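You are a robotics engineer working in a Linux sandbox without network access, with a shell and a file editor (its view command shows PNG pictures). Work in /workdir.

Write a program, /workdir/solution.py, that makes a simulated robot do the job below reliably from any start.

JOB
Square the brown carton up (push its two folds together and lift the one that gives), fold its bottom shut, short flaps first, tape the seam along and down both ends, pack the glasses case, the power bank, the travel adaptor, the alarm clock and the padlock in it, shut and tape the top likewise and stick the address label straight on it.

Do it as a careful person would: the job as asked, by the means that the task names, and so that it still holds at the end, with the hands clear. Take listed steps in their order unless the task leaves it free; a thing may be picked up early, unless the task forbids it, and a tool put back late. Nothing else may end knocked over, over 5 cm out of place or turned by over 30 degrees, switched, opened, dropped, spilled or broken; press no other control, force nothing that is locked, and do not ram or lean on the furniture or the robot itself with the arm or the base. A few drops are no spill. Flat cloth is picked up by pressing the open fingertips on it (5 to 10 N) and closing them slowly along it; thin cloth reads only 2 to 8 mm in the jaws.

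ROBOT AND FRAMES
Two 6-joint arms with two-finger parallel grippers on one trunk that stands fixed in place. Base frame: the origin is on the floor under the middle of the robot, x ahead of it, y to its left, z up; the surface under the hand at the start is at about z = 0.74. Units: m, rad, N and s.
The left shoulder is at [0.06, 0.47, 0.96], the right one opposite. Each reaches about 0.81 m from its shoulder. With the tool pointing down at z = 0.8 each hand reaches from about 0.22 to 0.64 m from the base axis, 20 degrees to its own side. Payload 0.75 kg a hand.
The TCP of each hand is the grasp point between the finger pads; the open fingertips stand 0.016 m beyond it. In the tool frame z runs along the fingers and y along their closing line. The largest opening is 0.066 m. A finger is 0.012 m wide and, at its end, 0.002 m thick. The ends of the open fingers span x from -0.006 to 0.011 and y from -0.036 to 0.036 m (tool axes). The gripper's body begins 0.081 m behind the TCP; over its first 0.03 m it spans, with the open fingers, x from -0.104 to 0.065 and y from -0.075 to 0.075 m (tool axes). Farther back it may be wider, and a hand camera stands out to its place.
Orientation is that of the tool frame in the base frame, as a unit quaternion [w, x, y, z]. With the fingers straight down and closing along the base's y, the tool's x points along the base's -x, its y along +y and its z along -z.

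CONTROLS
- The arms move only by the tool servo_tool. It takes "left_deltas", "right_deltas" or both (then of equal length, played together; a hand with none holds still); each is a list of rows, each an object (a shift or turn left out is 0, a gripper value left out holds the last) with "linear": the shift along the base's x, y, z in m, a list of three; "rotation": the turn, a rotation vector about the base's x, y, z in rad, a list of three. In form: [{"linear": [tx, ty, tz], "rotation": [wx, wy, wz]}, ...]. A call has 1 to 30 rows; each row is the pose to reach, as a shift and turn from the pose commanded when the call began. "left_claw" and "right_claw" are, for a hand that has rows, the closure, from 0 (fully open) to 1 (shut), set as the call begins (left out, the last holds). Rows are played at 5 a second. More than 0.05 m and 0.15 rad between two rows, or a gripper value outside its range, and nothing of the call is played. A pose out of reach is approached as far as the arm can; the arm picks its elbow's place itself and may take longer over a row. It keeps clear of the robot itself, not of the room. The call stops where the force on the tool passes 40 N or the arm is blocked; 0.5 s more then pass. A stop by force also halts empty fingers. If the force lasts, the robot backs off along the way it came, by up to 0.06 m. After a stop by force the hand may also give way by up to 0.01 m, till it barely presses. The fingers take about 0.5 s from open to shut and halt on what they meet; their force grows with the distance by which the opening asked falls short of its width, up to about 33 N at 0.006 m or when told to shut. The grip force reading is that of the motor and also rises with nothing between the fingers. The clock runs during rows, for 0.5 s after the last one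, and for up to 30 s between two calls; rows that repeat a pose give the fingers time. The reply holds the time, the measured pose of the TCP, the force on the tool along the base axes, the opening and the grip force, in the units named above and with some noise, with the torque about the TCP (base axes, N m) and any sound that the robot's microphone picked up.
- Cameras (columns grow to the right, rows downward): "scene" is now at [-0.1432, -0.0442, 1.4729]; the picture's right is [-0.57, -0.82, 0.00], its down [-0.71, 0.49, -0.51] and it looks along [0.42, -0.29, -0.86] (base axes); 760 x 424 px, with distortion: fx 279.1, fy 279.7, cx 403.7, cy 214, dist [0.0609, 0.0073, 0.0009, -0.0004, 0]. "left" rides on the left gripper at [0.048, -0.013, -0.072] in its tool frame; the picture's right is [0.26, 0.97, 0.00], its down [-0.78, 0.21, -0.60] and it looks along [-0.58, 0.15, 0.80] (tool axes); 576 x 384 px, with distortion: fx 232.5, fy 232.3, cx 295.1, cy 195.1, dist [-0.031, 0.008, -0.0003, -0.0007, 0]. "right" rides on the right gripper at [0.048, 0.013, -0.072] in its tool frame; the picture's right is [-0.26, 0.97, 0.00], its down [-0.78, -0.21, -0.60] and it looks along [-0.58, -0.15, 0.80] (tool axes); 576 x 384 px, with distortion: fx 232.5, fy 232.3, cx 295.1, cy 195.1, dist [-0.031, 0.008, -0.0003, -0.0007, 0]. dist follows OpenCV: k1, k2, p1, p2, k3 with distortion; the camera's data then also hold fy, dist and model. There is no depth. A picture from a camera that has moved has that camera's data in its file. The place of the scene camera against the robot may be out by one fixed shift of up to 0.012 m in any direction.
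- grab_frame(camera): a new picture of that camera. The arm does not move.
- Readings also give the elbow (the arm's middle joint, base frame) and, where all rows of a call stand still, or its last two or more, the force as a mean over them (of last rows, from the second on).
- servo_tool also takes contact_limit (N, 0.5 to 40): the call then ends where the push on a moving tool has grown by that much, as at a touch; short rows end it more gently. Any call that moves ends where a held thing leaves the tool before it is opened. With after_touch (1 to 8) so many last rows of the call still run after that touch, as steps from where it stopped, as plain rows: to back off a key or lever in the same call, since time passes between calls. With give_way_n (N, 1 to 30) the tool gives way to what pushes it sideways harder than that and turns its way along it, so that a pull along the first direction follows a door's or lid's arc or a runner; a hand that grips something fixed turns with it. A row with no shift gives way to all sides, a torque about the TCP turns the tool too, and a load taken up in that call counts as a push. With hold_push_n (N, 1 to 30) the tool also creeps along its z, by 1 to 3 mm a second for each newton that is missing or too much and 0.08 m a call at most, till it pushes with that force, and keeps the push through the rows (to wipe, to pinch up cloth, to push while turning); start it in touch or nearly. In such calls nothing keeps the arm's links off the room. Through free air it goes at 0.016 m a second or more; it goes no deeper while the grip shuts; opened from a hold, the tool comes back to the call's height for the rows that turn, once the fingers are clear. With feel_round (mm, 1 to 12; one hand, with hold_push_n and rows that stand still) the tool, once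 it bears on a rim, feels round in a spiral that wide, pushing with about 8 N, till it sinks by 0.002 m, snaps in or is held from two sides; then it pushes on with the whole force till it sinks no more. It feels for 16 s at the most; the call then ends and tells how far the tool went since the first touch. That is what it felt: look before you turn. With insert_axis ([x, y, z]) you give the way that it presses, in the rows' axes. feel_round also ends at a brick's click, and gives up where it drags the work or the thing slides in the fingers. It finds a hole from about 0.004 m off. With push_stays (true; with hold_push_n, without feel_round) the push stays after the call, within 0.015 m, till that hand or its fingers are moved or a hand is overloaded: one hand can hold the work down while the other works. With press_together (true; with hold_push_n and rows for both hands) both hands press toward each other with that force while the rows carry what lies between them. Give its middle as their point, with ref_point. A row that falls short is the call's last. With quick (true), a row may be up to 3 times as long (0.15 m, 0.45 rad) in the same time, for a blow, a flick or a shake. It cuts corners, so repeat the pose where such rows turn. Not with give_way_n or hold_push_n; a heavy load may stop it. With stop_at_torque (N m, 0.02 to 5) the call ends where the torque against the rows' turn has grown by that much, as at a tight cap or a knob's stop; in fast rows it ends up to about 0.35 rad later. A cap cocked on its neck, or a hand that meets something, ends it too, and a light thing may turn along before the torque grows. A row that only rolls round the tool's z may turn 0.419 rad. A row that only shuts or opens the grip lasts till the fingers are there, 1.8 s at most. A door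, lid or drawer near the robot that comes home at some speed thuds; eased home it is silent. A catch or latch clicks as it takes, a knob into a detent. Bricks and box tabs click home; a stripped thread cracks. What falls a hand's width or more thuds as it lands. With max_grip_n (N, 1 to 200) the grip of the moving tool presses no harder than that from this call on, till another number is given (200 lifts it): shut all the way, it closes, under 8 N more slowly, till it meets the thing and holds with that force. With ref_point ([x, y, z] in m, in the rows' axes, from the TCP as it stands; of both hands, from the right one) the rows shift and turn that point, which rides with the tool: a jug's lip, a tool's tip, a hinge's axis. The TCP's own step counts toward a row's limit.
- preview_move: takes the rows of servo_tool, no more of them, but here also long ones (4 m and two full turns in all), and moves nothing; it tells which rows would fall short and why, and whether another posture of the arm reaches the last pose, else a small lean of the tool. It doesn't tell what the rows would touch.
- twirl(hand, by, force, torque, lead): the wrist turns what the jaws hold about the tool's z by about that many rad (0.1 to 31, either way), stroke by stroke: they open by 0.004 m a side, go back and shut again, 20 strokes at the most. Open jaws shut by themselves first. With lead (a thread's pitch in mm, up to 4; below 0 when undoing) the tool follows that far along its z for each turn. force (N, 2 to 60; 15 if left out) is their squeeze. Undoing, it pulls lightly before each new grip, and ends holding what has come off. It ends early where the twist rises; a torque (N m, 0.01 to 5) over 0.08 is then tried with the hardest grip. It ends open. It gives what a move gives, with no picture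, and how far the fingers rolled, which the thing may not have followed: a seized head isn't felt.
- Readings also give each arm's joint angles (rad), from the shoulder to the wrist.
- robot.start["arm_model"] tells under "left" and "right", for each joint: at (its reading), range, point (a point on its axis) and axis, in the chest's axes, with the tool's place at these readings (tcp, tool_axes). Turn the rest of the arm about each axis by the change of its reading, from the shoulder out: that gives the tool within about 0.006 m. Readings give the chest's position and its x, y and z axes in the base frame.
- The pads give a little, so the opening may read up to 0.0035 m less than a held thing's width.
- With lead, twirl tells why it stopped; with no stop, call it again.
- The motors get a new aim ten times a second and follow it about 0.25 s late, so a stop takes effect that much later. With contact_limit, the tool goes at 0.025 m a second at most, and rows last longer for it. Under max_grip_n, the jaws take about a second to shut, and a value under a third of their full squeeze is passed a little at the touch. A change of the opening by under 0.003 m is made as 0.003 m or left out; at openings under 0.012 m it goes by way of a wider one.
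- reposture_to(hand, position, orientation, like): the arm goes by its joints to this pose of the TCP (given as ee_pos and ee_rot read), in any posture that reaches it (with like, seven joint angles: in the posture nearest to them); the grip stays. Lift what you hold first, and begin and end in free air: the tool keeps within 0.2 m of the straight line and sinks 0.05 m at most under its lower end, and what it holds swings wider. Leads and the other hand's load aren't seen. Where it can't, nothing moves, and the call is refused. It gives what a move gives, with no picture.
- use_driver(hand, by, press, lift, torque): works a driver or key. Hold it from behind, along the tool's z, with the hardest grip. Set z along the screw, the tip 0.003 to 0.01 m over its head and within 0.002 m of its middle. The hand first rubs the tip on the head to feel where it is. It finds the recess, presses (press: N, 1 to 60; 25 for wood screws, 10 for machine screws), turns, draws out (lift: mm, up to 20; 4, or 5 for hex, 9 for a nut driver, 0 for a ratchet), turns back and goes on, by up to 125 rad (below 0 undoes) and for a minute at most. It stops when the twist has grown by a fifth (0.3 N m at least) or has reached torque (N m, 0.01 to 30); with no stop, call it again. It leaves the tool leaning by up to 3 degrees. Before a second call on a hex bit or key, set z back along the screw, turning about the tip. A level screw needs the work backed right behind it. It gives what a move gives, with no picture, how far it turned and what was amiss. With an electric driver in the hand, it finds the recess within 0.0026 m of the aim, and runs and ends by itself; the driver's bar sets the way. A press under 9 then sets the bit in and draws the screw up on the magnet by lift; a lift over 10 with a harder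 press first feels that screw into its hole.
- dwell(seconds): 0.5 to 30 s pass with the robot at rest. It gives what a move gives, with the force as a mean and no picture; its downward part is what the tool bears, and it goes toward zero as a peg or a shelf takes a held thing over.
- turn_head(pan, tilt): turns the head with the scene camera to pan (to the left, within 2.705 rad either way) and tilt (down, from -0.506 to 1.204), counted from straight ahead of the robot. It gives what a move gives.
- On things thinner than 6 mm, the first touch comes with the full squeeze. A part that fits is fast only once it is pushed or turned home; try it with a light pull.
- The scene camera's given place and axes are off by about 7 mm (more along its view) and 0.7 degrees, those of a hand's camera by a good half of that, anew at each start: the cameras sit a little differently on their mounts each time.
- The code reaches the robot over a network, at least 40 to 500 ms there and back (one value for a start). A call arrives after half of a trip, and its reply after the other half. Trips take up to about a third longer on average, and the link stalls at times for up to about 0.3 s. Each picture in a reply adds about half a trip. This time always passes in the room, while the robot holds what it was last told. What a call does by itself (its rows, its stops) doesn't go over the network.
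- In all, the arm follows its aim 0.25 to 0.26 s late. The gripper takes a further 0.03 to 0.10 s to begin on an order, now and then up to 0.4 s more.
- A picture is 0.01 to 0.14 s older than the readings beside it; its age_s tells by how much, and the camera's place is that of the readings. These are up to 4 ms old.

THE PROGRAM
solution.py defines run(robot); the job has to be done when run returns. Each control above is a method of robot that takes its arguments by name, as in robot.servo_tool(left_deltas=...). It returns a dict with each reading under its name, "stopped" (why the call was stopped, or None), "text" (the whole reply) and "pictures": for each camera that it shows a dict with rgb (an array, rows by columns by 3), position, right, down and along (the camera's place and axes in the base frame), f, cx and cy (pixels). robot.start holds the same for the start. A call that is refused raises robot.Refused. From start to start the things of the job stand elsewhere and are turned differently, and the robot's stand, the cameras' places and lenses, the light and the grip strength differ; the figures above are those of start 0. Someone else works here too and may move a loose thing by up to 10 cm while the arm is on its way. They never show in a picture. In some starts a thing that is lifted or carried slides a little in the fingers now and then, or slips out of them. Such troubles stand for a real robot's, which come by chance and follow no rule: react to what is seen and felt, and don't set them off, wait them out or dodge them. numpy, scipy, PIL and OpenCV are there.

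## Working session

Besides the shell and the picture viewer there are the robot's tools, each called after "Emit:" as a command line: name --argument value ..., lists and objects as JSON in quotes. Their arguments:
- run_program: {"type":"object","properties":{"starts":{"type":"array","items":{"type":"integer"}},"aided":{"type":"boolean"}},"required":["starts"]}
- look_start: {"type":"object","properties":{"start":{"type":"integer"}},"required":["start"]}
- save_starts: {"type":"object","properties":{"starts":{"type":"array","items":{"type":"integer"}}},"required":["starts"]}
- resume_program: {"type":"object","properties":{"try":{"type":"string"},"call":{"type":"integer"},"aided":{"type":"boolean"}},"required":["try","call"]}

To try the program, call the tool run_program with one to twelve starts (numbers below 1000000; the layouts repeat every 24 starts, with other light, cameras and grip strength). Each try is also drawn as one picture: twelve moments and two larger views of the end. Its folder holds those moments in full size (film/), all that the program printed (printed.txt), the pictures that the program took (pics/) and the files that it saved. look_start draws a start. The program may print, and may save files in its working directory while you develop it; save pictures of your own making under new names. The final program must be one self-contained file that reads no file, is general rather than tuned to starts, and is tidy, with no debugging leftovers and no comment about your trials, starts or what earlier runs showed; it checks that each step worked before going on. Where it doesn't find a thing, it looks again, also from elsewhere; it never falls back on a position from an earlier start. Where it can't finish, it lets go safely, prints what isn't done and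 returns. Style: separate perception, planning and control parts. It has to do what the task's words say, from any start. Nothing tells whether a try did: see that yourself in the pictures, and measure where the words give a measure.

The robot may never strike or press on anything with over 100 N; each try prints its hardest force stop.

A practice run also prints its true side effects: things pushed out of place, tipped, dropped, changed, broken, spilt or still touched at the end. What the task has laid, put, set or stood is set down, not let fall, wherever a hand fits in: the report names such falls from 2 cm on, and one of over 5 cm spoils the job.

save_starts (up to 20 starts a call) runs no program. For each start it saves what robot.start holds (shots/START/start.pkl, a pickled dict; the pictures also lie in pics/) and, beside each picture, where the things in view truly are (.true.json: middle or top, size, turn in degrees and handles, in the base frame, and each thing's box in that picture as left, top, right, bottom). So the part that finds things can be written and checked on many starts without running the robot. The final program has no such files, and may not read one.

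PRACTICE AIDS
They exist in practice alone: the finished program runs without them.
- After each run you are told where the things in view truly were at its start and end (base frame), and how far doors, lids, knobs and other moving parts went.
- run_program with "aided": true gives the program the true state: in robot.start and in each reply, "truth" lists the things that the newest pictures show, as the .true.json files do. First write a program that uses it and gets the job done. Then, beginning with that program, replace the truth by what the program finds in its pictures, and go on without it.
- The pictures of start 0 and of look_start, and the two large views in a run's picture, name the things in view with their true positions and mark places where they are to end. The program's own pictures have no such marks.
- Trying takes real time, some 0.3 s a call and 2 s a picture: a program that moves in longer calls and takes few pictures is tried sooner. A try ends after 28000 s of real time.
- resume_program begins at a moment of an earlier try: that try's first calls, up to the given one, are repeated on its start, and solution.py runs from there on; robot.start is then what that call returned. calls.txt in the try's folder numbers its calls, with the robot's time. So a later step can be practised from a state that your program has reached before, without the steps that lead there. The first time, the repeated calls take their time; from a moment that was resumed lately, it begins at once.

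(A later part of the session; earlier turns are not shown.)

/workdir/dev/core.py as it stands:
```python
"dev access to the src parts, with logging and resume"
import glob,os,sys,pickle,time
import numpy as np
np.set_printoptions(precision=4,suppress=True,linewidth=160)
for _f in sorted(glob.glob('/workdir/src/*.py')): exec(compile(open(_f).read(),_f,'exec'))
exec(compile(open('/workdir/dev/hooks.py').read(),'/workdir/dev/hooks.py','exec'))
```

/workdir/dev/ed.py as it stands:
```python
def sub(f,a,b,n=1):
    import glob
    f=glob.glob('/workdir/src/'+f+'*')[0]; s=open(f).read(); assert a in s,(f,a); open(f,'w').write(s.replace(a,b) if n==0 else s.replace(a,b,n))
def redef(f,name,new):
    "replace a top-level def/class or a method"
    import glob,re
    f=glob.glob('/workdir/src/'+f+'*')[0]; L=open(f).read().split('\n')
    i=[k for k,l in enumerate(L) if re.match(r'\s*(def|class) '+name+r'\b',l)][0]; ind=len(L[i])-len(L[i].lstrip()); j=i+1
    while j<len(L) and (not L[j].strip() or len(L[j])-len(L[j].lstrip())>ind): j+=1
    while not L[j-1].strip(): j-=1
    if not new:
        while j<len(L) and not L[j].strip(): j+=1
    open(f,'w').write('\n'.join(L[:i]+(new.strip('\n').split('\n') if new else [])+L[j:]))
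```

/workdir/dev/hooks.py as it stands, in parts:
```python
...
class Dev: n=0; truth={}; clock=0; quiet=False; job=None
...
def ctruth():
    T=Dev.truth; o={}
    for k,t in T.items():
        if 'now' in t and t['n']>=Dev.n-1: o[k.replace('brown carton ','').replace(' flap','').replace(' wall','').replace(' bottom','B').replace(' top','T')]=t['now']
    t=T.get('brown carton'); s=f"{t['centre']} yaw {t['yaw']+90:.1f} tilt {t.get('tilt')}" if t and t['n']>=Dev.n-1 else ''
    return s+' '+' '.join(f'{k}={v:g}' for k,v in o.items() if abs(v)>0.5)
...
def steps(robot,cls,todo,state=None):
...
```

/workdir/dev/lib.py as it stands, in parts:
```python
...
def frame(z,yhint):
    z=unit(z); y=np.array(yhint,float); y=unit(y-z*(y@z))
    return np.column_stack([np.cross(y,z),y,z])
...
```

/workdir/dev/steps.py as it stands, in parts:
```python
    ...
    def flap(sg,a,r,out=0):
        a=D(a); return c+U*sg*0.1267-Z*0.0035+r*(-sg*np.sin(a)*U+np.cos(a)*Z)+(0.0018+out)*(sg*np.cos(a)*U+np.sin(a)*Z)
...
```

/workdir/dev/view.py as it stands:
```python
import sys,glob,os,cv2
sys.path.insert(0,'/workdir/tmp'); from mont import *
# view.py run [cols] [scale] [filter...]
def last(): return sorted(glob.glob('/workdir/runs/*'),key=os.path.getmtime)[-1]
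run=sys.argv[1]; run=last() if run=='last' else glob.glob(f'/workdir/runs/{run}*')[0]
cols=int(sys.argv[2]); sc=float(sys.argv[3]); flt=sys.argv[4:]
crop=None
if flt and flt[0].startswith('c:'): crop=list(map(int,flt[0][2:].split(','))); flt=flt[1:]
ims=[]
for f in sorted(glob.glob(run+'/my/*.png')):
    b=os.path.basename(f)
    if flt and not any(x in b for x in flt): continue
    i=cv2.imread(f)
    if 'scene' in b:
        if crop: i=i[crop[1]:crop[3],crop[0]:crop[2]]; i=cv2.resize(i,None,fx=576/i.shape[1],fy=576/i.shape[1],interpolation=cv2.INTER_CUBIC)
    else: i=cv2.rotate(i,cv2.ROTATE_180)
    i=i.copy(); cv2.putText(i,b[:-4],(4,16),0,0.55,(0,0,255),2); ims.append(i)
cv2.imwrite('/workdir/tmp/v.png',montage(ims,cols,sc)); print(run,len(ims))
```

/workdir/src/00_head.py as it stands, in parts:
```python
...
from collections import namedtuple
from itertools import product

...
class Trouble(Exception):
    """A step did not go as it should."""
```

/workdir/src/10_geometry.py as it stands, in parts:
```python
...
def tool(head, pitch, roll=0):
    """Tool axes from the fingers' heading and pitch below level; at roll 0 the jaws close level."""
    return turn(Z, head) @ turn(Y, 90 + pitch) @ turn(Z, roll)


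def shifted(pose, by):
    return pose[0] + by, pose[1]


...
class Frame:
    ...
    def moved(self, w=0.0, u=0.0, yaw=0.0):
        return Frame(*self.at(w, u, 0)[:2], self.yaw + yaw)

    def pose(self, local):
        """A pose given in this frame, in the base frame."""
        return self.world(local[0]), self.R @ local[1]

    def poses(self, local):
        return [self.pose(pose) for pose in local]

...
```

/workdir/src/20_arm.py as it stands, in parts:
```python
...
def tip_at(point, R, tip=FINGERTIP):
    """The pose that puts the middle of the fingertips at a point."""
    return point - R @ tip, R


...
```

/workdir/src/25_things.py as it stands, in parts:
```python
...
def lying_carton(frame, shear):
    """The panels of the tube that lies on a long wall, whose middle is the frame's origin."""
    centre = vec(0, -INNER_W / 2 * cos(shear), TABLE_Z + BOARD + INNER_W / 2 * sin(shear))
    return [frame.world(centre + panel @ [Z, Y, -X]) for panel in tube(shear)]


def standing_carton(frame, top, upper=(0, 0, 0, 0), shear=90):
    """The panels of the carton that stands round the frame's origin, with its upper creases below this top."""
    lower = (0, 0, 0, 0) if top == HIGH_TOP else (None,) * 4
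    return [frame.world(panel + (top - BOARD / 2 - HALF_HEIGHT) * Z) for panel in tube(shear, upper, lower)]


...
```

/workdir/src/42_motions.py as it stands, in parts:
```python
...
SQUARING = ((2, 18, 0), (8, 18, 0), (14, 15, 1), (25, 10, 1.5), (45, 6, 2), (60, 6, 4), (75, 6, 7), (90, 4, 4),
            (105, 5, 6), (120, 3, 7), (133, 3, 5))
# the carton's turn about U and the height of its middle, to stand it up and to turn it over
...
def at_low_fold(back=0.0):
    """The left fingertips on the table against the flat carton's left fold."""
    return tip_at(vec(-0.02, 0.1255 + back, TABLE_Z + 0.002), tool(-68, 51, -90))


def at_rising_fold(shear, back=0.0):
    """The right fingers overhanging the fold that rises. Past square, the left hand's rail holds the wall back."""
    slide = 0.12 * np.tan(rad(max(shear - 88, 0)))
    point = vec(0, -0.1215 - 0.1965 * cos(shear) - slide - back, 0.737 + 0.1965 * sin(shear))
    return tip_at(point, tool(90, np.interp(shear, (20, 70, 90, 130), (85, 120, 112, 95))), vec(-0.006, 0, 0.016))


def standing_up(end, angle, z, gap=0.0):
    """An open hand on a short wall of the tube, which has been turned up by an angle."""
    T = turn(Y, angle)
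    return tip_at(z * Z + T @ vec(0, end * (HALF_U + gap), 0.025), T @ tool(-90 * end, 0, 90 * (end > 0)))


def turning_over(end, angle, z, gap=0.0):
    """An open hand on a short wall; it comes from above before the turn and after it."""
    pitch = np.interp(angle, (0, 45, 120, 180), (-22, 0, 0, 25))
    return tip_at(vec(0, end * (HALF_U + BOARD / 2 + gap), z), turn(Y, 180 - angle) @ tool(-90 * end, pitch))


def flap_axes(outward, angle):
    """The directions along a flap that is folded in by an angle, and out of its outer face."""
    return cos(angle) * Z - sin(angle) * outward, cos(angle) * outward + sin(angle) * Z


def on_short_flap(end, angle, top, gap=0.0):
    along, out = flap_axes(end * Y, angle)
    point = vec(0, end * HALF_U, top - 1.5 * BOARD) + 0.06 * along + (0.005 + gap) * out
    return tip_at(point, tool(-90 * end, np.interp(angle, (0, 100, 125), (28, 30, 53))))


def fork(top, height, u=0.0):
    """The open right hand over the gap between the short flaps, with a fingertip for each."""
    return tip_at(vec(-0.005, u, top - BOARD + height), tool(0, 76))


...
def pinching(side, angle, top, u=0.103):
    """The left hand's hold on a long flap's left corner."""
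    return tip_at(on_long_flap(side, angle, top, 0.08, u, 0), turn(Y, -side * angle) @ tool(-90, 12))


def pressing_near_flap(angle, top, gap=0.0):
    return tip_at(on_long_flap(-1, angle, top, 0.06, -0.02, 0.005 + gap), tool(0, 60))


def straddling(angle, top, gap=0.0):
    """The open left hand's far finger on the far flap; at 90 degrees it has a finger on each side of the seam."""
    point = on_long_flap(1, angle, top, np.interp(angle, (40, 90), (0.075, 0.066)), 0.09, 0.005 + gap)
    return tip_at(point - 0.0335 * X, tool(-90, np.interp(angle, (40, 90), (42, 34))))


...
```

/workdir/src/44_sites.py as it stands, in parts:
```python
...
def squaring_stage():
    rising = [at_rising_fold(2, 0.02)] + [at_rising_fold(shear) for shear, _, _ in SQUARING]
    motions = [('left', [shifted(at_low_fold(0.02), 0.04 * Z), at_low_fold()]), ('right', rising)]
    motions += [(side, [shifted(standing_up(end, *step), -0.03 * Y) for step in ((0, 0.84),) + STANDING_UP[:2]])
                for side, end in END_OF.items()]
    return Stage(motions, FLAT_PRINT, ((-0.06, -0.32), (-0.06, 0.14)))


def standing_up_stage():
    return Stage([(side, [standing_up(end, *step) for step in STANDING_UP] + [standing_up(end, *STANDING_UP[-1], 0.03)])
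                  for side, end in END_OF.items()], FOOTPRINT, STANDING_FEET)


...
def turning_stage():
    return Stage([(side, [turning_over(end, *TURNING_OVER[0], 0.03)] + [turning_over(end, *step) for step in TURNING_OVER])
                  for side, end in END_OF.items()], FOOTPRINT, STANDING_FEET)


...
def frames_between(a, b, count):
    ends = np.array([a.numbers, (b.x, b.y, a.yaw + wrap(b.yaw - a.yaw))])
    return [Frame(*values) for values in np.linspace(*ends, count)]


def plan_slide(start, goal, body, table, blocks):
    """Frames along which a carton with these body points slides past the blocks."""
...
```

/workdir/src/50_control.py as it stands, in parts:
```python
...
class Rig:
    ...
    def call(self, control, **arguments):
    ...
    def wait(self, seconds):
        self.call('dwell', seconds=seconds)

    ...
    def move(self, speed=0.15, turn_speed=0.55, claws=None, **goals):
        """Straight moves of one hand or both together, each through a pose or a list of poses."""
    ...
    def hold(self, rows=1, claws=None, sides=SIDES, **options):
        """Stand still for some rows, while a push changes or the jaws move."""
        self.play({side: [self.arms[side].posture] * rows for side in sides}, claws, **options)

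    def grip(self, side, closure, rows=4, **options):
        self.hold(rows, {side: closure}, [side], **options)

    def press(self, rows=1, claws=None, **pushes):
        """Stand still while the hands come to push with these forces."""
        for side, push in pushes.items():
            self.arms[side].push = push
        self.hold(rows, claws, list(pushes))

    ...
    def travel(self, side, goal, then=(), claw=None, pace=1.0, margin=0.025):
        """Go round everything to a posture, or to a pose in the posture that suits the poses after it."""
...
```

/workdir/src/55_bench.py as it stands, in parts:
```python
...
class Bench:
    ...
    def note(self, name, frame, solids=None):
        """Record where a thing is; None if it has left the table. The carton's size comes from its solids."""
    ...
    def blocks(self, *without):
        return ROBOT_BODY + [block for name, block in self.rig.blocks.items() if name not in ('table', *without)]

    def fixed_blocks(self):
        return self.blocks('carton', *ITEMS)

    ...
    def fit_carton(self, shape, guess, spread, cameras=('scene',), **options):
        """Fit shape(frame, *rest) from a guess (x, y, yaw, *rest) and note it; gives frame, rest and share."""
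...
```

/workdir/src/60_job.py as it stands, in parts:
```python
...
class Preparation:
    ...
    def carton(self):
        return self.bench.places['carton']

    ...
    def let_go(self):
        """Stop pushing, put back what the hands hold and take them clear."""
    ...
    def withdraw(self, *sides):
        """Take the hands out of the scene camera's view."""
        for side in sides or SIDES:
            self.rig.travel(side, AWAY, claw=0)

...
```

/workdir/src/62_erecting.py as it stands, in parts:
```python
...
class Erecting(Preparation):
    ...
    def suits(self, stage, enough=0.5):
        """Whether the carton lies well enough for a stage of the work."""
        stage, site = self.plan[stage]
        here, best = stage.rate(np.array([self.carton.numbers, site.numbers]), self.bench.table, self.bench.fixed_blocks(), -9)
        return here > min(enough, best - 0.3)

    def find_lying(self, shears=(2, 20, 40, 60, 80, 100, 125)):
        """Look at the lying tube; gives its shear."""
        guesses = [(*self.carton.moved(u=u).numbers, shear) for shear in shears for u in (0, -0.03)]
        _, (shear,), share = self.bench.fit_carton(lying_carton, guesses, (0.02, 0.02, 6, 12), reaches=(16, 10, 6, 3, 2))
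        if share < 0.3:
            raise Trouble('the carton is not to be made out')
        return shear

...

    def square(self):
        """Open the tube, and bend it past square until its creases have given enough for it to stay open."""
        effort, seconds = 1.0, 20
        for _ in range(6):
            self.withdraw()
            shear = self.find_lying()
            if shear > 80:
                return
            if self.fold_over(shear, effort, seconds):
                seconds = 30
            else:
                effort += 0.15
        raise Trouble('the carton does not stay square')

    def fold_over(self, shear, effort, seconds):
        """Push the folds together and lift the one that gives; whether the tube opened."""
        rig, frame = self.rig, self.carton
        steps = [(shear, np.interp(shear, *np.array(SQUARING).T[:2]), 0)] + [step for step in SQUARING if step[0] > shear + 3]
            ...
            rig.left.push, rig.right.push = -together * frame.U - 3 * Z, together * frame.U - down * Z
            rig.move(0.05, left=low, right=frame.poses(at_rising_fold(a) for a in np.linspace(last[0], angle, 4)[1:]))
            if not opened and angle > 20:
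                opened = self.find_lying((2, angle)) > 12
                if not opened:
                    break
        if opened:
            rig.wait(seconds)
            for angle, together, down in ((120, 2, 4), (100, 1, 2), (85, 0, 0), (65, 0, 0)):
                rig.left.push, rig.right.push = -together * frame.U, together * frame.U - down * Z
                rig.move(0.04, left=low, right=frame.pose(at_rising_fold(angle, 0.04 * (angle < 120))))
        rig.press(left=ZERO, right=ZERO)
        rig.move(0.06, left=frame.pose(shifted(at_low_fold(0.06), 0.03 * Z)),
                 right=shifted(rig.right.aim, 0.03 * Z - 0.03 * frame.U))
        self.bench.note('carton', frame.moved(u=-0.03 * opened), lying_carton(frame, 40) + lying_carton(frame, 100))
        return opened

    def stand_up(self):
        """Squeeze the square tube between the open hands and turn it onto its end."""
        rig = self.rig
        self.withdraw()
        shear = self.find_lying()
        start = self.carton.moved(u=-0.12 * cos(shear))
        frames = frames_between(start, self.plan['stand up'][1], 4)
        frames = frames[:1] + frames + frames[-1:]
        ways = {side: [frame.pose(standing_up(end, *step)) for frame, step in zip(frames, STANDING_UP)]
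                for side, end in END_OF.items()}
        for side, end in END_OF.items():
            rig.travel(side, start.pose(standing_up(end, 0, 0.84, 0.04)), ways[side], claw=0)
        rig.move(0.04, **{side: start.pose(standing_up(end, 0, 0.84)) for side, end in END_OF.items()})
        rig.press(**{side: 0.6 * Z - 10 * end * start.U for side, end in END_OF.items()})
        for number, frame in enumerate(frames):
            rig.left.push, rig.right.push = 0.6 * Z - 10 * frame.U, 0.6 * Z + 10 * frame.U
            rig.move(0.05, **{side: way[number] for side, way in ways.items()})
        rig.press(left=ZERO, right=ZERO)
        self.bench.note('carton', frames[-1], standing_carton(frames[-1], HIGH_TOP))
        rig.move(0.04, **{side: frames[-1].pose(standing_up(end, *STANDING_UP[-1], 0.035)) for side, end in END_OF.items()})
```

View /workdir/runs/092_start14/film.png

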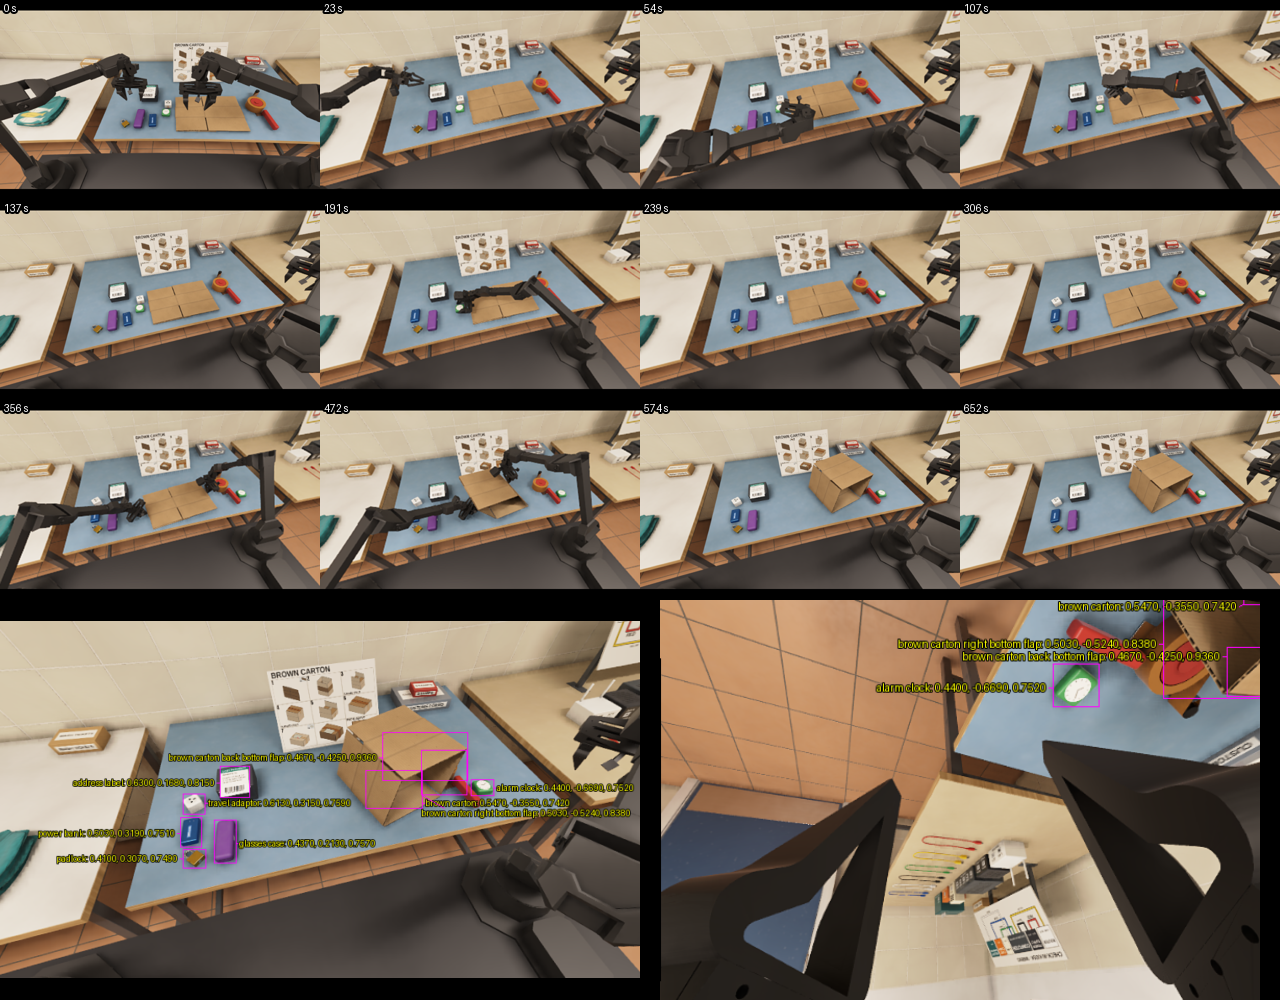

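```bash
cd /workdir; cat >> dev/hooks.py <<'E'
Dev.watch=None
def _watching(f):
    def g(s,*a,**k):
        r=f(s,*a,**k)
        if Dev.watch:
            for c in Dev.watch: s.call('grab_frame',camera=c)
            print('  T',ctruth())
        return r
    return g
Rig.move=_watching(Rig.move); Rig.wait=_watching(Rig.wait)
def watch(*c):
    def f(j): Dev.watch=c
    return f
def fin(j): Dev.watch=None; j.withdraw(); j.rig.call('grab_frame',camera='scene'); print('  T',ctruth())
E
cat > tmp/e.py <<'E'
import sys; sys.path.insert(0,'/workdir/dev')
from ed import *
sub('62','''            for angle, together, down in ((120, 2, 4), (100, 1, 2), (85, 0, 0), (65, 0, 0)):
                rig.left.push, rig.right.push = -together * frame.U, together * frame.U - down * Z
                rig.move(0.04, left=low, right=frame.pose(at_rising_fold(angle, 0.04 * (angle < 120))))
''','''            rig.left.push = rig.right.push = ZERO
            rig.move(0.02, left=low, right=shifted(rig.right.aim, 0.09 * Z - 0.04 * frame.U))
''')
E
python3 tmp/e.py
cat > solution.py <<'E'
import sys; sys.path.insert(0,'/workdir/dev')
from core import *
def one(j): j.withdraw(); j.fold_over(j.find_lying(),1,20); j.withdraw(); j.find_lying()
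def run(robot): steps(robot,Erecting,[watch('scene'),one],(92,122))
E
sed -i 's#f=glob.glob(f./workdir/runs/{state\[0\]:03d}_\*/st/{state\[1\]}.pk\*.)\[0\]#f=glob.glob(f"/workdir/runs/{state[0]:03d}_*{state[2] if len(state)>2 else str()}/st/{state[1]}.pk*")[0]#' dev/hooks.py; grep -n "f=glob" dev/hooks.py; sed -i 's/(92,122)/(92,122,"t14")/' solution.py
```

```text
41:        f=glob.glob(f"/workdir/runs/{state[0]:03d}_*{state[2] if len(state)>2 else str()}/st/{state[1]}.pk*")[0]; d=pickle.load(open(f,'rb'))
```

Emit:
resume_program --try "092_start14" --call 122 --aided true

```text
start 14: the program ran to its end; ended at 422 s after 42 calls; force stops 0; side effects: none; picture: runs/093_start14/film.png
truly, at the start (base frame, m): brown carton middle [0.497, -0.145, 0.742], turned -90.0 degrees; glasses case middle [0.437, 0.213, 0.757], turned -2.0 degrees; brown carton inside top [0.455, -0.145, 0.841], turned -90.0 degrees; power bank middle [0.427, 0.128, 0.751], turned 3.0 degrees; travel adaptor middle [0.559, 0.03, 0.759], turned -88.0 degrees; alarm clock middle [0.487, 0.043, 0.752], turned -95.0 degrees; padlock middle [0.41, 0.307, 0.749], turned -45.0 degrees; address label middle [0.63, 0.168, 0.815], turned -90.0 degrees; brown carton left bottom flap middle [0.403, -0.117, 0.749], turned to 0.0 degrees (shut 90.0, open 0.0); brown carton front bottom flap middle [0.399, -0.145, 0.742], turned to 0.0 degrees (shut 90.0, open 0.0); label feeder middle [0.648, 0.168, 0.777], turned -90.0 degrees; brown carton left wall middle [0.497, -0.117, 0.749], turned to 2.0 degrees (shut 90.0, open 0.0); brown carton back bottom flap middle [0.399, -0.34, 0.752], turned to 0.0 degrees (shut 90.0, open 0.0); brown carton right bottom flap middle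 [0.403, -0.368, 0.745], turned to -0.0 degrees (shut 90.0, open 0.0)
truly, at the end (base frame, m): brown carton middle [0.483, -0.19, 0.742], turned -80.0 degrees; glasses case middle [0.437, 0.213, 0.757], turned -2.0 degrees; power bank middle [0.503, 0.319, 0.751], turned 0.0 degrees; travel adaptor middle [0.613, 0.315, 0.759], turned -153.0 degrees; alarm clock middle [0.44, -0.669, 0.752], turned -97.0 degrees; padlock middle [0.41, 0.307, 0.749], turned -45.0 degrees; address label middle [0.63, 0.168, 0.815], turned -90.0 degrees; brown carton right bottom flap middle [0.419, -0.367, 0.833], turned to 0.0 degrees (shut 90.0, open 0.0); brown carton back bottom flap middle [0.4, -0.278, 0.926], turned to 0.0 degrees (shut 90.0, open 0.0)
truly, parts that move: brown carton left bottom flap turns from 90 (shut) to 0 (open) degrees: 0 at the start, 0 to 0.3 on the way, 0.3 at the end; brown carton front bottom flap turns from 90 (shut) to 0 (open) degrees: 0 at the start, 0 to 0 on the way, -0 at the end; brown carton left wall turns from 90 (shut) to 0 (open) degrees: 2 at the start, 2 to 128.7 on the way, 68.1 at the end; brown carton back bottom flap turns from 90 (shut) to 0 (open) degrees: 0 at the start, 0 to 0 on the way, 0 at the end; brown carton right bottom flap turns from 90 (shut) to 0 (open) degrees: -0 at the start, -0 to -0 on the way, 0 at the end; brown carton left top flap turns from 90 (shut) to 0 (open) degrees: 0 at the start, 0 to 0 on the way, 0 at the end; brown carton front top flap turns from 90 (shut) to 0 (open) degrees: 0 at the start, 0 to 0.3 on the way, 0.3 at the end; brown carton back wall turns from 90 (shut) to 0 (open) degrees: 178 at the start, 51.3 to 178 on the way, 111.9 at the end
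```

```bash
cd /workdir; dev/sum 093 | tail -18; python3 dev/view.py last 4 0.6 c:280,60,600,300 14 15 16
```

```text
  T [0.479, -0.123, 0.742] yaw 5.0 tilt 0 left=2 back=178
  T [0.469, -0.124, 0.742] yaw 7.0 tilt 0 left=2 back=178
  T [0.469, -0.124, 0.742] yaw 7.0 tilt 0 left=7.8 back=172.2
  T [0.469, -0.125, 0.742] yaw 7.0 tilt 0 left=14.2 back=165.8
  T [0.469, -0.126, 0.742] yaw 8.0 tilt 0 left=25.5 back=154.5
FIT 140 (0.4733, -0.1228, 7.9) [24.7] 0.83 | T [0.47, -0.126, 0.742] yaw 8.0 tilt 0 left=25.6 back=154.4
  T [0.47, -0.127, 0.742] yaw 8.0 tilt 0 left=46.5 back=133.5
  T [0.471, -0.127, 0.742] yaw 8.0 tilt 0 left=62.2 back=117.8 right=62.2
  T [0.471, -0.127, 0.742] yaw 9.0 tilt 0 left=79.9 back=100.1 right=79.9
  T [0.475, -0.147, 0.743] yaw 9.0 tilt 1 left=98.9 back=81.1 right=98.9
  T [0.477, -0.177, 0.75] yaw 9.0 tilt 2 left=116.3 back=63.7 right=115.9
  T [0.482, -0.188, 0.751] yaw 10.0 tilt 4 left=125.5 back=54.5 right=125.5
  T [0.484, -0.192, 0.753] yaw 10.0 tilt 5 left=128.7 back=51.3 right=128.7
  T [0.484, -0.192, 0.753] yaw 10.0 tilt 5 left=128.7 back=51.3 right=128.7
  T [0.483, -0.19, 0.742] yaw 10.0 tilt 0 left=69.9 back=110.1 right=69.9
  T [0.483, -0.19, 0.742] yaw 10.0 tilt 0 left=68.1 back=111.9 right=68.1
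FIT 164 (0.4871, -0.1863, 10.0) [67.7] 0.83 | T [0.483, -0.19, 0.742] yaw 10.0 tilt 0 
DONE 164
/workdir/runs/093_start14 12
```

View /workdir/tmp/v.png

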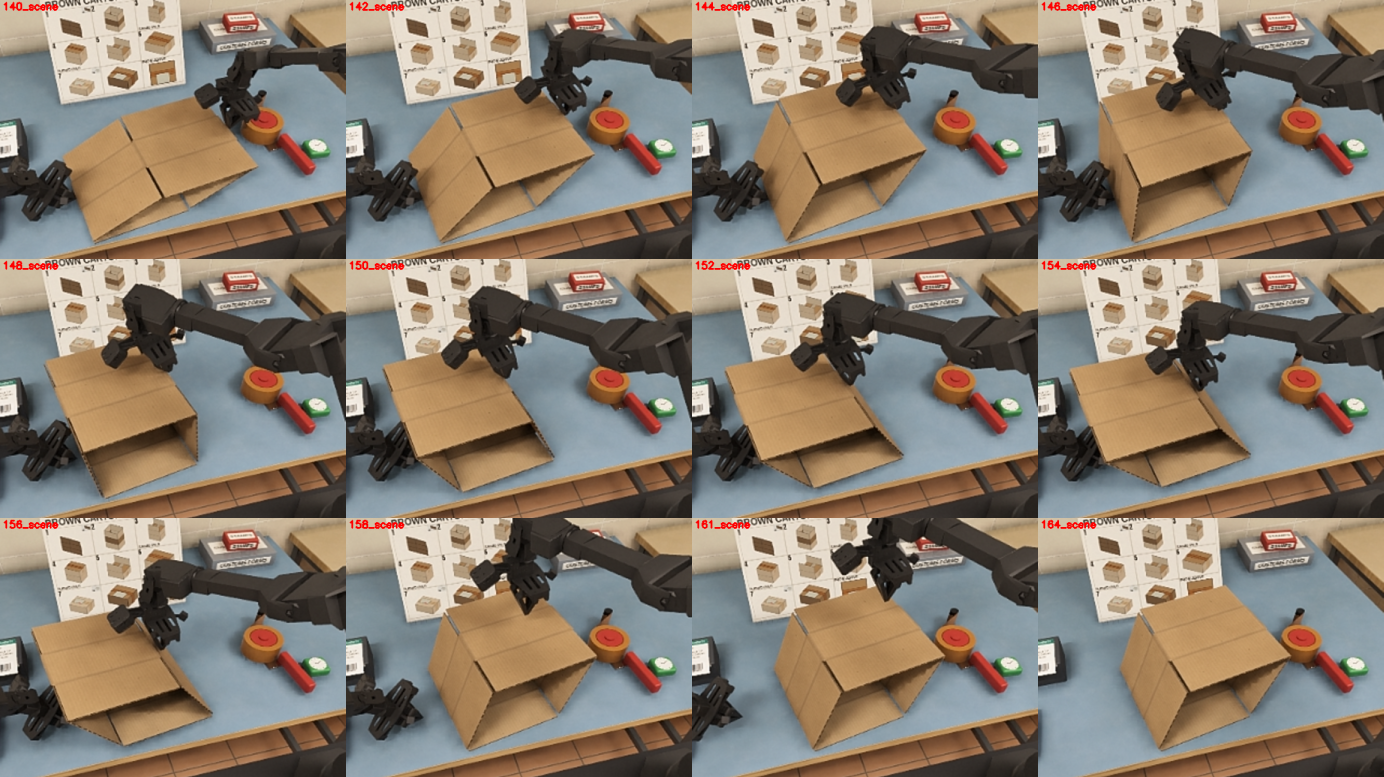

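```bash
cd /workdir; cat > tmp/e.py <<'E'
import sys; sys.path.insert(0,'/workdir/dev')
from ed import *
sub('42','''(105, 5, 6), (120, 3, 7), (133, 3, 5))''','''(105, 5, 6), (116, 3, 7))''')
redef('42','at_rising_fold','''
def at_rising_fold(shear, back=0.0):
    """The right fingers overhanging the fold that rises."""
    point = vec(0, -0.1215 - 0.1965 * cos(shear) - back, 0.737 + 0.1965 * sin(shear))
    return tip_at(point, tool(90, np.interp(shear, (20, 70, 90, 130), (85, 120, 112, 95))), vec(-0.006, 0, 0.016))


def raising_fold(shear):
    """Past square the left hand's rail holds the wall back, so that the tube's foot slides to the right."""
    return at_rising_fold(shear, 0.12 * np.tan(rad(max(shear - 88, 0))))
''')
sub('44','''[at_rising_fold(shear) for shear, _, _ in SQUARING]
    motions = [('left', [shifted(at_low_fold(0.02), 0.04 * Z), at_low_fold()]), ('right', rising)]
    motions += [(side, [shifted(standing_up(end, *step), -0.03 * Y)''','''[raising_fold(shear) for shear, _, _ in SQUARING] + [at_rising_fold(140, 0.06)]
    motions = [('left', [shifted(at_low_fold(0.02), 0.04 * Z), at_low_fold(), LEFT_ASIDE]), ('right', rising)]
    motions += [(side, [shifted(standing_up(end, *step), -0.06 * Y)''')
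sub('42','''def at_rising_fold''','''LEFT_ASIDE = shifted(at_low_fold(0.08), 0.02 * Z)


def at_rising_fold''')
redef('62','square','''
    def square(self):
        """Open the tube, and bend it past square until its creases have given enough for it to stay open."""
        effort = 1.0
        for _ in range(5):
            self.withdraw()
            shear = self.find_lying()
            if shear > 80:
                return
            if shear > 50 and not self.suits('square', 0):
                self.shift(self.plan['square'][1], lambda end, gap: beside_lying(end, shear, gap))
            elif self.raise_fold(shear, effort):
                self.overbend()
            else:
                effort += 0.15
        raise Trouble('the carton does not stay square')
''')
redef('62','fold_over','''
    def raise_fold(self, shear, effort):
        """Push the folds together and lift the one that gives; whether the tube opened."""
        rig, frame = self.rig, self.carton
        steps = [(shear, np.interp(shear, *np.array(SQUARING).T[:2]), 0)] + [step for step in SQUARING if step[0] > shear + 3]
        rising = frame.poses(raising_fold(step[0]) for step in steps)
        low, outside, beside = frame.poses([at_low_fold(), at_low_fold(0.02), at_rising_fold(shear, 0.02)])
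        rig.travel('right', shifted(beside, 0.04 * Z), rising, claw=1)
        rig.travel('left', shifted(outside, 0.04 * Z), [low], claw=1)
        rig.left.push = -3 * Z
        rig.move(0.05, left=outside, right=beside)
        rig.move(0.03, left=low, right=rising[0])
        for (angle, together, down), last in zip(steps, steps[:1] + steps):
            together *= effort if angle < 20 else 1
            rig.left.push, rig.right.push = -together * frame.U - 3 * Z, together * frame.U - down * Z
            rig.move(0.05, left=low, right=frame.poses(raising_fold(a) for a in np.linspace(last[0], angle, 4)[1:]))
            if angle == 25 and self.find_lying((2, angle)) < 12:
                self.let_go()
                return False
        rig.left.push = ZERO
        rig.move(0.04, left=frame.pose(LEFT_ASIDE))
        return True

    def overbend(self):
        """Hold the tube far past square while its creases give, and let it come back slowly."""
        rig = self.rig
        self.find_lying((110, 125), (-0.03, -0.06))
        frame = self.carton
        rig.right.push = 2 * frame.U - 7 * Z
        rig.move(0.03, right=frame.poses(at_rising_fold(angle) for angle in (125, 132, 139)))
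        rig.wait(20)
        rig.right.push = -2 * Z
        rig.move(0.025, right=frame.poses(at_rising_fold(angle) for angle in (130, 120, 110)))
        rig.right.push = ZERO
        rig.move(0.015, right=frame.poses([at_rising_fold(100), at_rising_fold(90), at_rising_fold(90, 0.04)]))
        rig.move(0.08, right=shifted(rig.right.aim, 0.03 * Z))
        self.bench.note('carton', frame, lying_carton(frame, 60) + lying_carton(frame, 105))

    def shift(self, goal, hold):
        """Slide the carton to a frame between the open hands, whose poses are hold(end, gap)."""
        rig, bench = self.rig, self.bench
        frames = plan_slide(self.carton, goal, FOOTPRINT, bench.table, bench.fixed_blocks())
        self.squeeze(frames, [hold] * len(frames), 7)
        rig.blocks['carton'].frame = bench.places['carton'] = goal

    def squeeze(self, frames, holds, force, lift=0.0, first=None):
        """Take the carton between the open hands and carry it through frames, each with its hold(end, gap)."""
        rig, first = self.rig, first or holds[0]
        ways = {side: [frame.pose(hold(end, 0)) for frame, hold in zip(frames, holds)] for side, end in END_OF.items()}
        for side, end in END_OF.items():
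            rig.travel(side, frames[0].pose(first(end, 0.035)), ways[side], claw=0)
        rig.move(0.04, **{side: frames[0].pose(first(end, 0)) for side, end in END_OF.items()})
        rig.press(**{side: lift * Z - force * end * frames[0].U for side, end in END_OF.items()})
        for number, frame in enumerate(frames):
            rig.left.push, rig.right.push = lift * Z - force * frame.U, lift * Z + force * frame.U
            rig.move(0.05, **{side: way[number] for side, way in ways.items()})
        rig.press(left=ZERO, right=ZERO)
        rig.move(0.04, **{side: frames[-1].pose(holds[-1](end, 0.035)) for side, end in END_OF.items()})
''')
redef('62','stand_up','''
    def stand_up(self):
        """Squeeze the square tube between the open hands and turn it onto its end."""
        self.withdraw()
        shear = self.find_lying()
        frames = frames_between(self.carton.moved(u=-0.12 * cos(shear)), self.plan['stand up'][1], 4)
        holds = [partial(standing_up, *step) for step in STANDING_UP]
        self.squeeze(frames[:1] + frames + frames[-1:], holds, 10, 0.6, partial(standing_up, 0, 0.84))
        self.bench.note('carton', frames[-1], standing_carton(frames[-1], HIGH_TOP))
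''')
sub('62',"lambda end, gap: beside_lying(end, shear, gap))","partial(beside_lying, shear))")
sub('62',"shears=(2, 20, 40, 60, 80, 100, 125)):","shears=(2, 20, 40, 60, 80, 100, 125), slides=(0, -0.03)):")
sub('62',"for u in (0, -0.03)]","for u in slides]")
sub('00',"from itertools import product","from functools import partial\nfrom itertools import product")
sub('42',"def standing_up(end, angle, z, gap=0.0):",'''def beside_lying(shear, end, gap=0.0):
    return shifted(standing_up(0, 0.84, end, gap), -0.125 / np.tan(rad(shear)) * Y)


def standing_up(angle, z, end, gap=0.0):''')
sub('42',"def turning_over(end, angle, z, gap=0.0):","def turning_over(angle, z, end, gap=0.0):")
sub('44',"standing_up(end, *step)","standing_up(*step, end)",0); sub('44',"standing_up(end, *STANDING_UP[-1], 0.03)","standing_up(*STANDING_UP[-1], end, 0.03)")
sub('44',"turning_over(end, *TURNING_OVER[0], 0.03)","turning_over(*TURNING_OVER[0], end, 0.03)"); sub('44',"turning_over(end, *step)","turning_over(*step, end)")
E
python3 tmp/e.py
cat > solution.py <<'E'
import sys; sys.path.insert(0,'/workdir/dev')
from core import *
def one(j): j.withdraw(); j.raise_fold(j.find_lying(),1); Dev.watch=('scene',); j.overbend(); Dev.watch=None; j.withdraw(); j.find_lying()
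def run(robot): steps(robot,Erecting,[one,'stand_up',fin],(92,122,'t14'))
E
```

```text
(no output)
```

Emit:
resume_program --try "092_start14" --call 122 --aided true

```text
start 14: the program ran to its end; ended at 476 s after 53 calls; force stops 0; side effects: none; picture: runs/094_start14/film.png
truly, at the start (base frame, m): brown carton middle [0.497, -0.145, 0.742], turned -90.0 degrees; glasses case middle [0.437, 0.213, 0.757], turned -2.0 degrees; brown carton inside top [0.455, -0.145, 0.841], turned -90.0 degrees; power bank middle [0.427, 0.128, 0.751], turned 3.0 degrees; travel adaptor middle [0.559, 0.03, 0.759], turned -88.0 degrees; alarm clock middle [0.487, 0.043, 0.752], turned -95.0 degrees; padlock middle [0.41, 0.307, 0.749], turned -45.0 degrees; address label middle [0.63, 0.168, 0.815], turned -90.0 degrees; brown carton left bottom flap middle [0.403, -0.117, 0.749], turned to 0.0 degrees (shut 90.0, open 0.0); brown carton front bottom flap middle [0.399, -0.145, 0.742], turned to 0.0 degrees (shut 90.0, open 0.0); label feeder middle [0.648, 0.168, 0.777], turned -90.0 degrees; brown carton left wall middle [0.497, -0.117, 0.749], turned to 2.0 degrees (shut 90.0, open 0.0); brown carton back bottom flap middle [0.399, -0.34, 0.752], turned to 0.0 degrees (shut 90.0, open 0.0); brown carton right bottom flap middle [0.403, -0.368, 0.745], turned to -0.0 degrees (shut 90.0, open 0.0)
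truly, at the end (base frame, m): brown carton middle [0.332, -0.233, 0.886], turned -68.0 degrees; glasses case middle [0.437, 0.213, 0.757], turned -2.0 degrees; brown carton inside top [0.424, -0.196, 0.929], turned -68.0 degrees; power bank middle [0.503, 0.319, 0.751], turned 0.0 degrees; travel adaptor middle [0.613, 0.315, 0.759], turned -153.0 degrees; alarm clock middle [0.44, -0.669, 0.752], turned -97.0 degrees; padlock middle [0.41, 0.307, 0.749], turned -45.0 degrees; address label middle [0.63, 0.168, 0.815], turned -90.0 degrees; brown carton front bottom flap middle [0.332, -0.233, 0.984], turned to 0.0 degrees (shut 90.0, open 0.0); brown carton right bottom flap middle [0.473, -0.317, 0.98], turned to 0.0 degrees (shut 90.0, open 0.0)
truly, parts that move: brown carton left bottom flap turns from 90 (shut) to 0 (open) degrees: 0 at the start, 0 to 0.3 on the way, 0.3 at the end; brown carton front bottom flap turns from 90 (shut) to 0 (open) degrees: 0 at the start, 0 to 0 on the way, 0 at the end; brown carton left wall turns from 90 (shut) to 0 (open) degrees: 2 at the start, 2 to 135 on the way, 87.5 at the end; brown carton back bottom flap turns from 90 (shut) to 0 (open) degrees: 0 at the start, 0 to 0 on the way, 0 at the end; brown carton right bottom flap turns from 90 (shut) to 0 (open) degrees: -0 at the start, -0 to -0 on the way, 0 at the end; brown carton back wall turns from 90 (shut) to 0 (open) degrees: 178 at the start, 45 to 178 on the way, 92.5 at the end; brown carton back top flap turns from 90 (shut) to 0 (open) degrees: 0 at the start, 0 to 0 on the way, 0 at the end; brown carton front top flap turns from 90 (shut) to 0 (open) degrees: 0 at the start, 0 to 0 on the way, 0 at the end
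```

```bash
cd /workdir; dev/sum 094 | tail -18; python3 dev/view.py last 4 0.5 c:280,60,600,300 14 15 16 17 18
```

```text
== 094_start14
STEP one 122
FIT 125 (0.4824, -0.1195, 5.7) [1.7] 0.9 | T  
FIT 134 (0.4725, -0.1230, 7.9) [24.3] 0.81 | T [0.469, -0.126, 0.742] yaw 8.0 tilt 0 left=25.3 back=154.7
FIT 142 (0.4843, -0.1811, 10.4) [119.8] 0.68 | T [0.481, -0.184, 0.742] yaw 10.0 tilt 0 left=119.4 back=60.6 right=119.4
  T [0.482, -0.176, 0.742] yaw 9.0 tilt 0 left=135 back=45 right=135
  T [0.482, -0.175, 0.742] yaw 9.0 tilt 0 back=45 right=135
  T [0.481, -0.176, 0.742] yaw 9.0 tilt 0 left=110.5 back=69.5 right=110.5
  T [0.481, -0.176, 0.742] yaw 9.0 tilt 0 left=102.3 back=77.7 right=102.3
  T [0.481, -0.176, 0.742] yaw 9.0 tilt 0 left=102.3 back=77.7 right=102.3
FIT 156 (0.4852, -0.1726, 9.5) [102.5] 0.83 | T [0.481, -0.176, 0.742] yaw 9.0 tilt 0 
STEP stand_up 156
FIT 159 (0.4852, -0.1725, 9.5) [102.5] 0.82 | T [0.481, -0.176, 0.742] yaw 9.0 tilt 0 
STEP fin 172
  T [0.332, -0.233, 0.886] yaw 22.0 tilt 90 
DONE 175
/workdir/runs/094_start14 9
```

View /workdir/tmp/v.png

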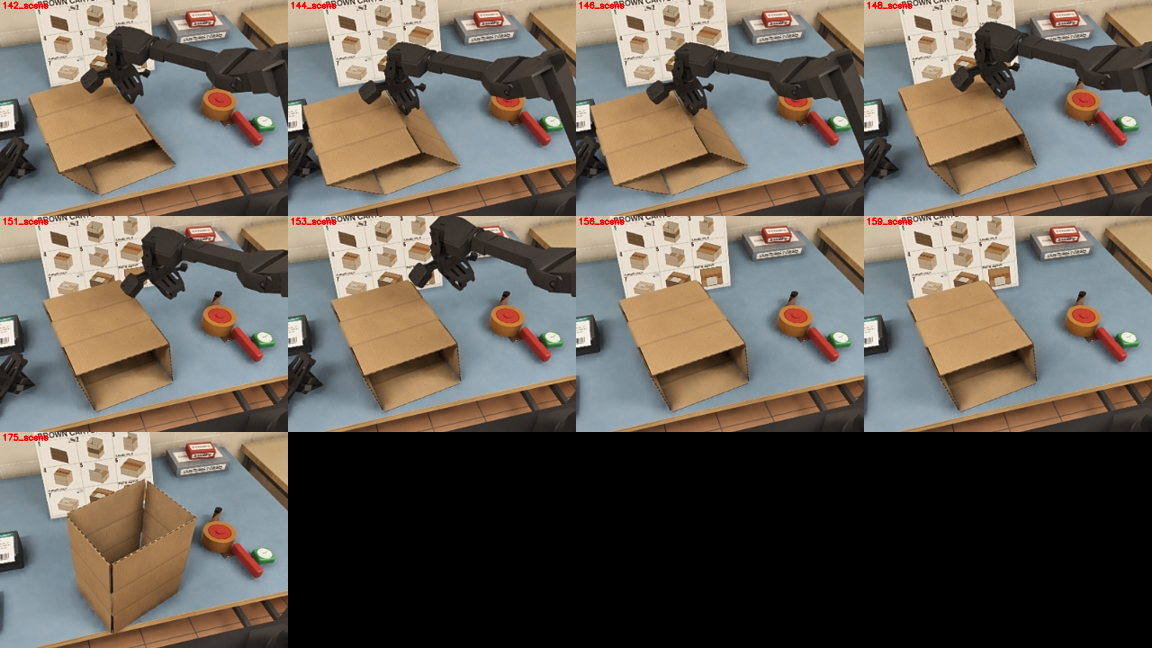

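```bash
cd /workdir
cat > src/64_shutting.py <<'E'
# ======================================================================== the job: shutting an end

class Shutting(Erecting):
    """Folds the four flaps at the carton's upper end, whose height is `top`, and keeps them held down."""

    def find_standing(self, top, flaps, cameras=('scene',), spread=8):
        """Look at the standing carton, whose flaps are expected at these angles; gives the angles."""
        _, (shear, *flaps), share = self.bench.fit_carton(
            lambda frame, shear, *upper: standing_carton(frame, top, upper, shear), (*self.carton.numbers, 90, *flaps),
            (0.02, 0.02, 6, 3) + (spread,) * 4, cameras, reaches=(16, 10, 6, 3, 2))
        if share < 0.3:
            raise Trouble('the carton is not to be made out')
        return flaps

    def shut(self, top, stage):
        self.withdraw()
        near, left, far, right = self.find_standing(top, (0, 0, 0, 0))
        self.fold_short_flaps(top, left, right)
        self.pin_short_flaps(top)
        self.find_standing(top, (near, 90, far, 90))
        self.train_far_flap(top, far)
        self.find_standing(top, (near, 75, 40, 75))
        self.fold_near_flap(top, near)
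        self.find_standing(top, (90, 90, 40, 90))
        self.fold_far_flap(top, 37)
        self.find_standing(top, (90, 90, 90, 90))

    def fold_short_flaps(self, top, *angles):
        """Fold both short flaps at once. The right one is overbent and let go, the left one stays held."""
        rig, frame = self.rig, self.carton
        runs = {side: np.linspace(first, last, 8) for side, first, last in zip(SIDES, angles, (97, 118))}
        ways = {side: frame.poses(on_short_flap(end, angle, top) for angle in runs[side]) for side, end in END_OF.items()}
        for side, end in END_OF.items():
            rig.travel(side, frame.pose(on_short_flap(end, runs[side][0], top, 0.035)), ways[side], claw=0)
        rig.move(0.05, **{side: way[0] for side, way in ways.items()})
        for number in range(1, 8):
            for side, end in END_OF.items():
                rig.arms[side].push = -6 * flap_axes(end * frame.U, runs[side][number])[1]
            rig.move(0.05, **{side: way[number] for side, way in ways.items()})
        rig.wait(5)
        rig.right.push, rig.left.push = ZERO, -5 * Z
        rig.move(0.06, left=ways['left'][-1], right=frame.poses(
            [on_short_flap(-1, 95, top), on_short_flap(-1, 70, top), on_short_flap(-1, 70, top, 0.03),
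             shifted(on_short_flap(-1, 70, top, 0.03), 0.05 * Z - 0.04 * Y)]))

    def pin_short_flaps(self, top):
        """Hold both short flaps flat with the right hand alone."""
        rig = self.rig
        self.find_standing(top, (0, 97, 0, 70))
        frame = self.carton
        rig.travel('right', frame.pose(fork(top, 0.12, -0.02)), [frame.pose(fork(top, 0))], margin=0.01)
        rig.move(0.06, right=frame.pose(fork(top, 0.04, -0.012)))
        rig.right.push = -3 * Z
        rig.move(0.03, right=frame.poses([fork(top, 0, -0.012), fork(top, 0)]))
        rig.right.push, rig.left.push = -5 * Z, ZERO
        aside = shifted(on_short_flap(1, 90, top, 0.025), 0.11 * Y)
        rig.move(0.05, left=frame.poses([on_short_flap(1, 90, top, 0.015), aside]), right=frame.pose(fork(top, -0.004)))

    def pinch(self, side, angle, top):
        """Take the left corner of the far (+1) or near (-1) flap."""
        rig, frame = self.rig, self.carton
        rig.travel('left', frame.pose(pinching(side, angle, top, 0.165)),
                   frame.poses(pinching(side, a, top) for a in (angle, 50, 78)), claw=0.4, margin=0.015)
        rig.move(0.05, left=frame.pose(pinching(side, angle, top)))
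        rig.grip('left', 1, 6, max_grip_n=20)

    def swing(self, side, angles, top, thrust):
        """Fold a pinched flap; the thrust toward its crease keeps the carton from sliding."""
        for angle in angles:
            along, out = flap_axes(side * self.carton.W, angle)
            self.rig.left.push = -6 * out - thrust * cos(angle) * along
            self.rig.move(0.03, left=self.carton.pose(pinching(side, angle, top)))

    def train_far_flap(self, top, angle):
        """Fold the far flap over the short ones, so that they stay under it when it springs halfway back."""
        rig, frame = self.rig, self.carton
        self.pinch(1, angle, top)
        self.swing(1, np.linspace(angle, 48, 5)[1:], top, 9)
        rig.right.push = ZERO
        rig.move(0.08, right=frame.poses([fork(top, 0.05), shifted(fork(top, 0.14), -0.03 * X),
                                          shifted(fork(top, 0.14, -0.12), -0.03 * X)]))
        self.swing(1, (64, 78), top, 8)
        rig.wait(4)
        rig.left.push = rig.left.push / 2
        rig.grip('left', 0.75, 3)
        rig.left.push = ZERO
        rig.move(0.05, left=frame.poses([pinching(1, 60, top), pinching(1, 45, top), pinching(1, 45, top, 0.165)]))

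    def fold_near_flap(self, top, angle):
        """Fold the near flap with the left hand, and hold it shut with the right."""
        rig = self.rig
        self.pinch(-1, angle, top)
        rig.press(4, left=-12 * Z)
        self.swing(-1, angle + (78 - angle) * vec(0.13, 0.28, 0.45, 0.7, 1), top, 13)
        self.find_standing(top, (78, 90, 40, 90))
        frame = self.carton
        rig.travel('right', frame.pose(shifted(pressing_near_flap(78, top, 0.05), 0.04 * Z)),
                   [frame.pose(pressing_near_flap(90, top))], claw=0)
        rig.move(0.06, right=frame.poses([pressing_near_flap(78, top, 0.05), pressing_near_flap(78, top)]))
        rig.press(3, right=-5 * flap_axes(-frame.W, 78)[1])
        rig.press(3, {'left': 0.75}, left=ZERO)
        rig.move(0.05, left=shifted(rig.left.aim, 0.07 * frame.U))
        rig.right.push = -14 * Z
        rig.move(0.015, right=frame.pose(pressing_near_flap(90, top)))

    def fold_far_flap(self, top, angle):
        """Shut the far flap with one finger of the left hand, whose other finger comes down on the near flap."""
        rig, frame = self.rig, self.carton
        over = straddling(angle, top, 0.025)
        rig.travel('left', frame.pose(shifted(over, 0.06 * Y + 0.02 * Z)), [frame.pose(straddling(90, top))], claw=0,
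                   margin=0.015)
        rig.move(0.05, left=frame.poses([over, straddling(angle, top)]))
        for angle in np.linspace(angle, 90, 4)[1:]:
            rig.left.push = -6 * flap_axes(frame.W, angle)[1] - 1.5 * Z
            rig.move(0.04, left=frame.pose(straddling(angle, top)))
        rig.press(6, left=-18 * Z)
        rig.right.push = ZERO
        rig.move(0.06, right=shifted(rig.right.aim, 0.08 * Z - 0.04 * frame.W))


E
cat > solution.py <<'E'
import sys; sys.path.insert(0,'/workdir/dev')
from core import *
def one(j): j.shut(HIGH_TOP,'shut bottom')
def run(robot): steps(robot,Shutting,[one],(94,175))
E
```

```text
(no output)
```

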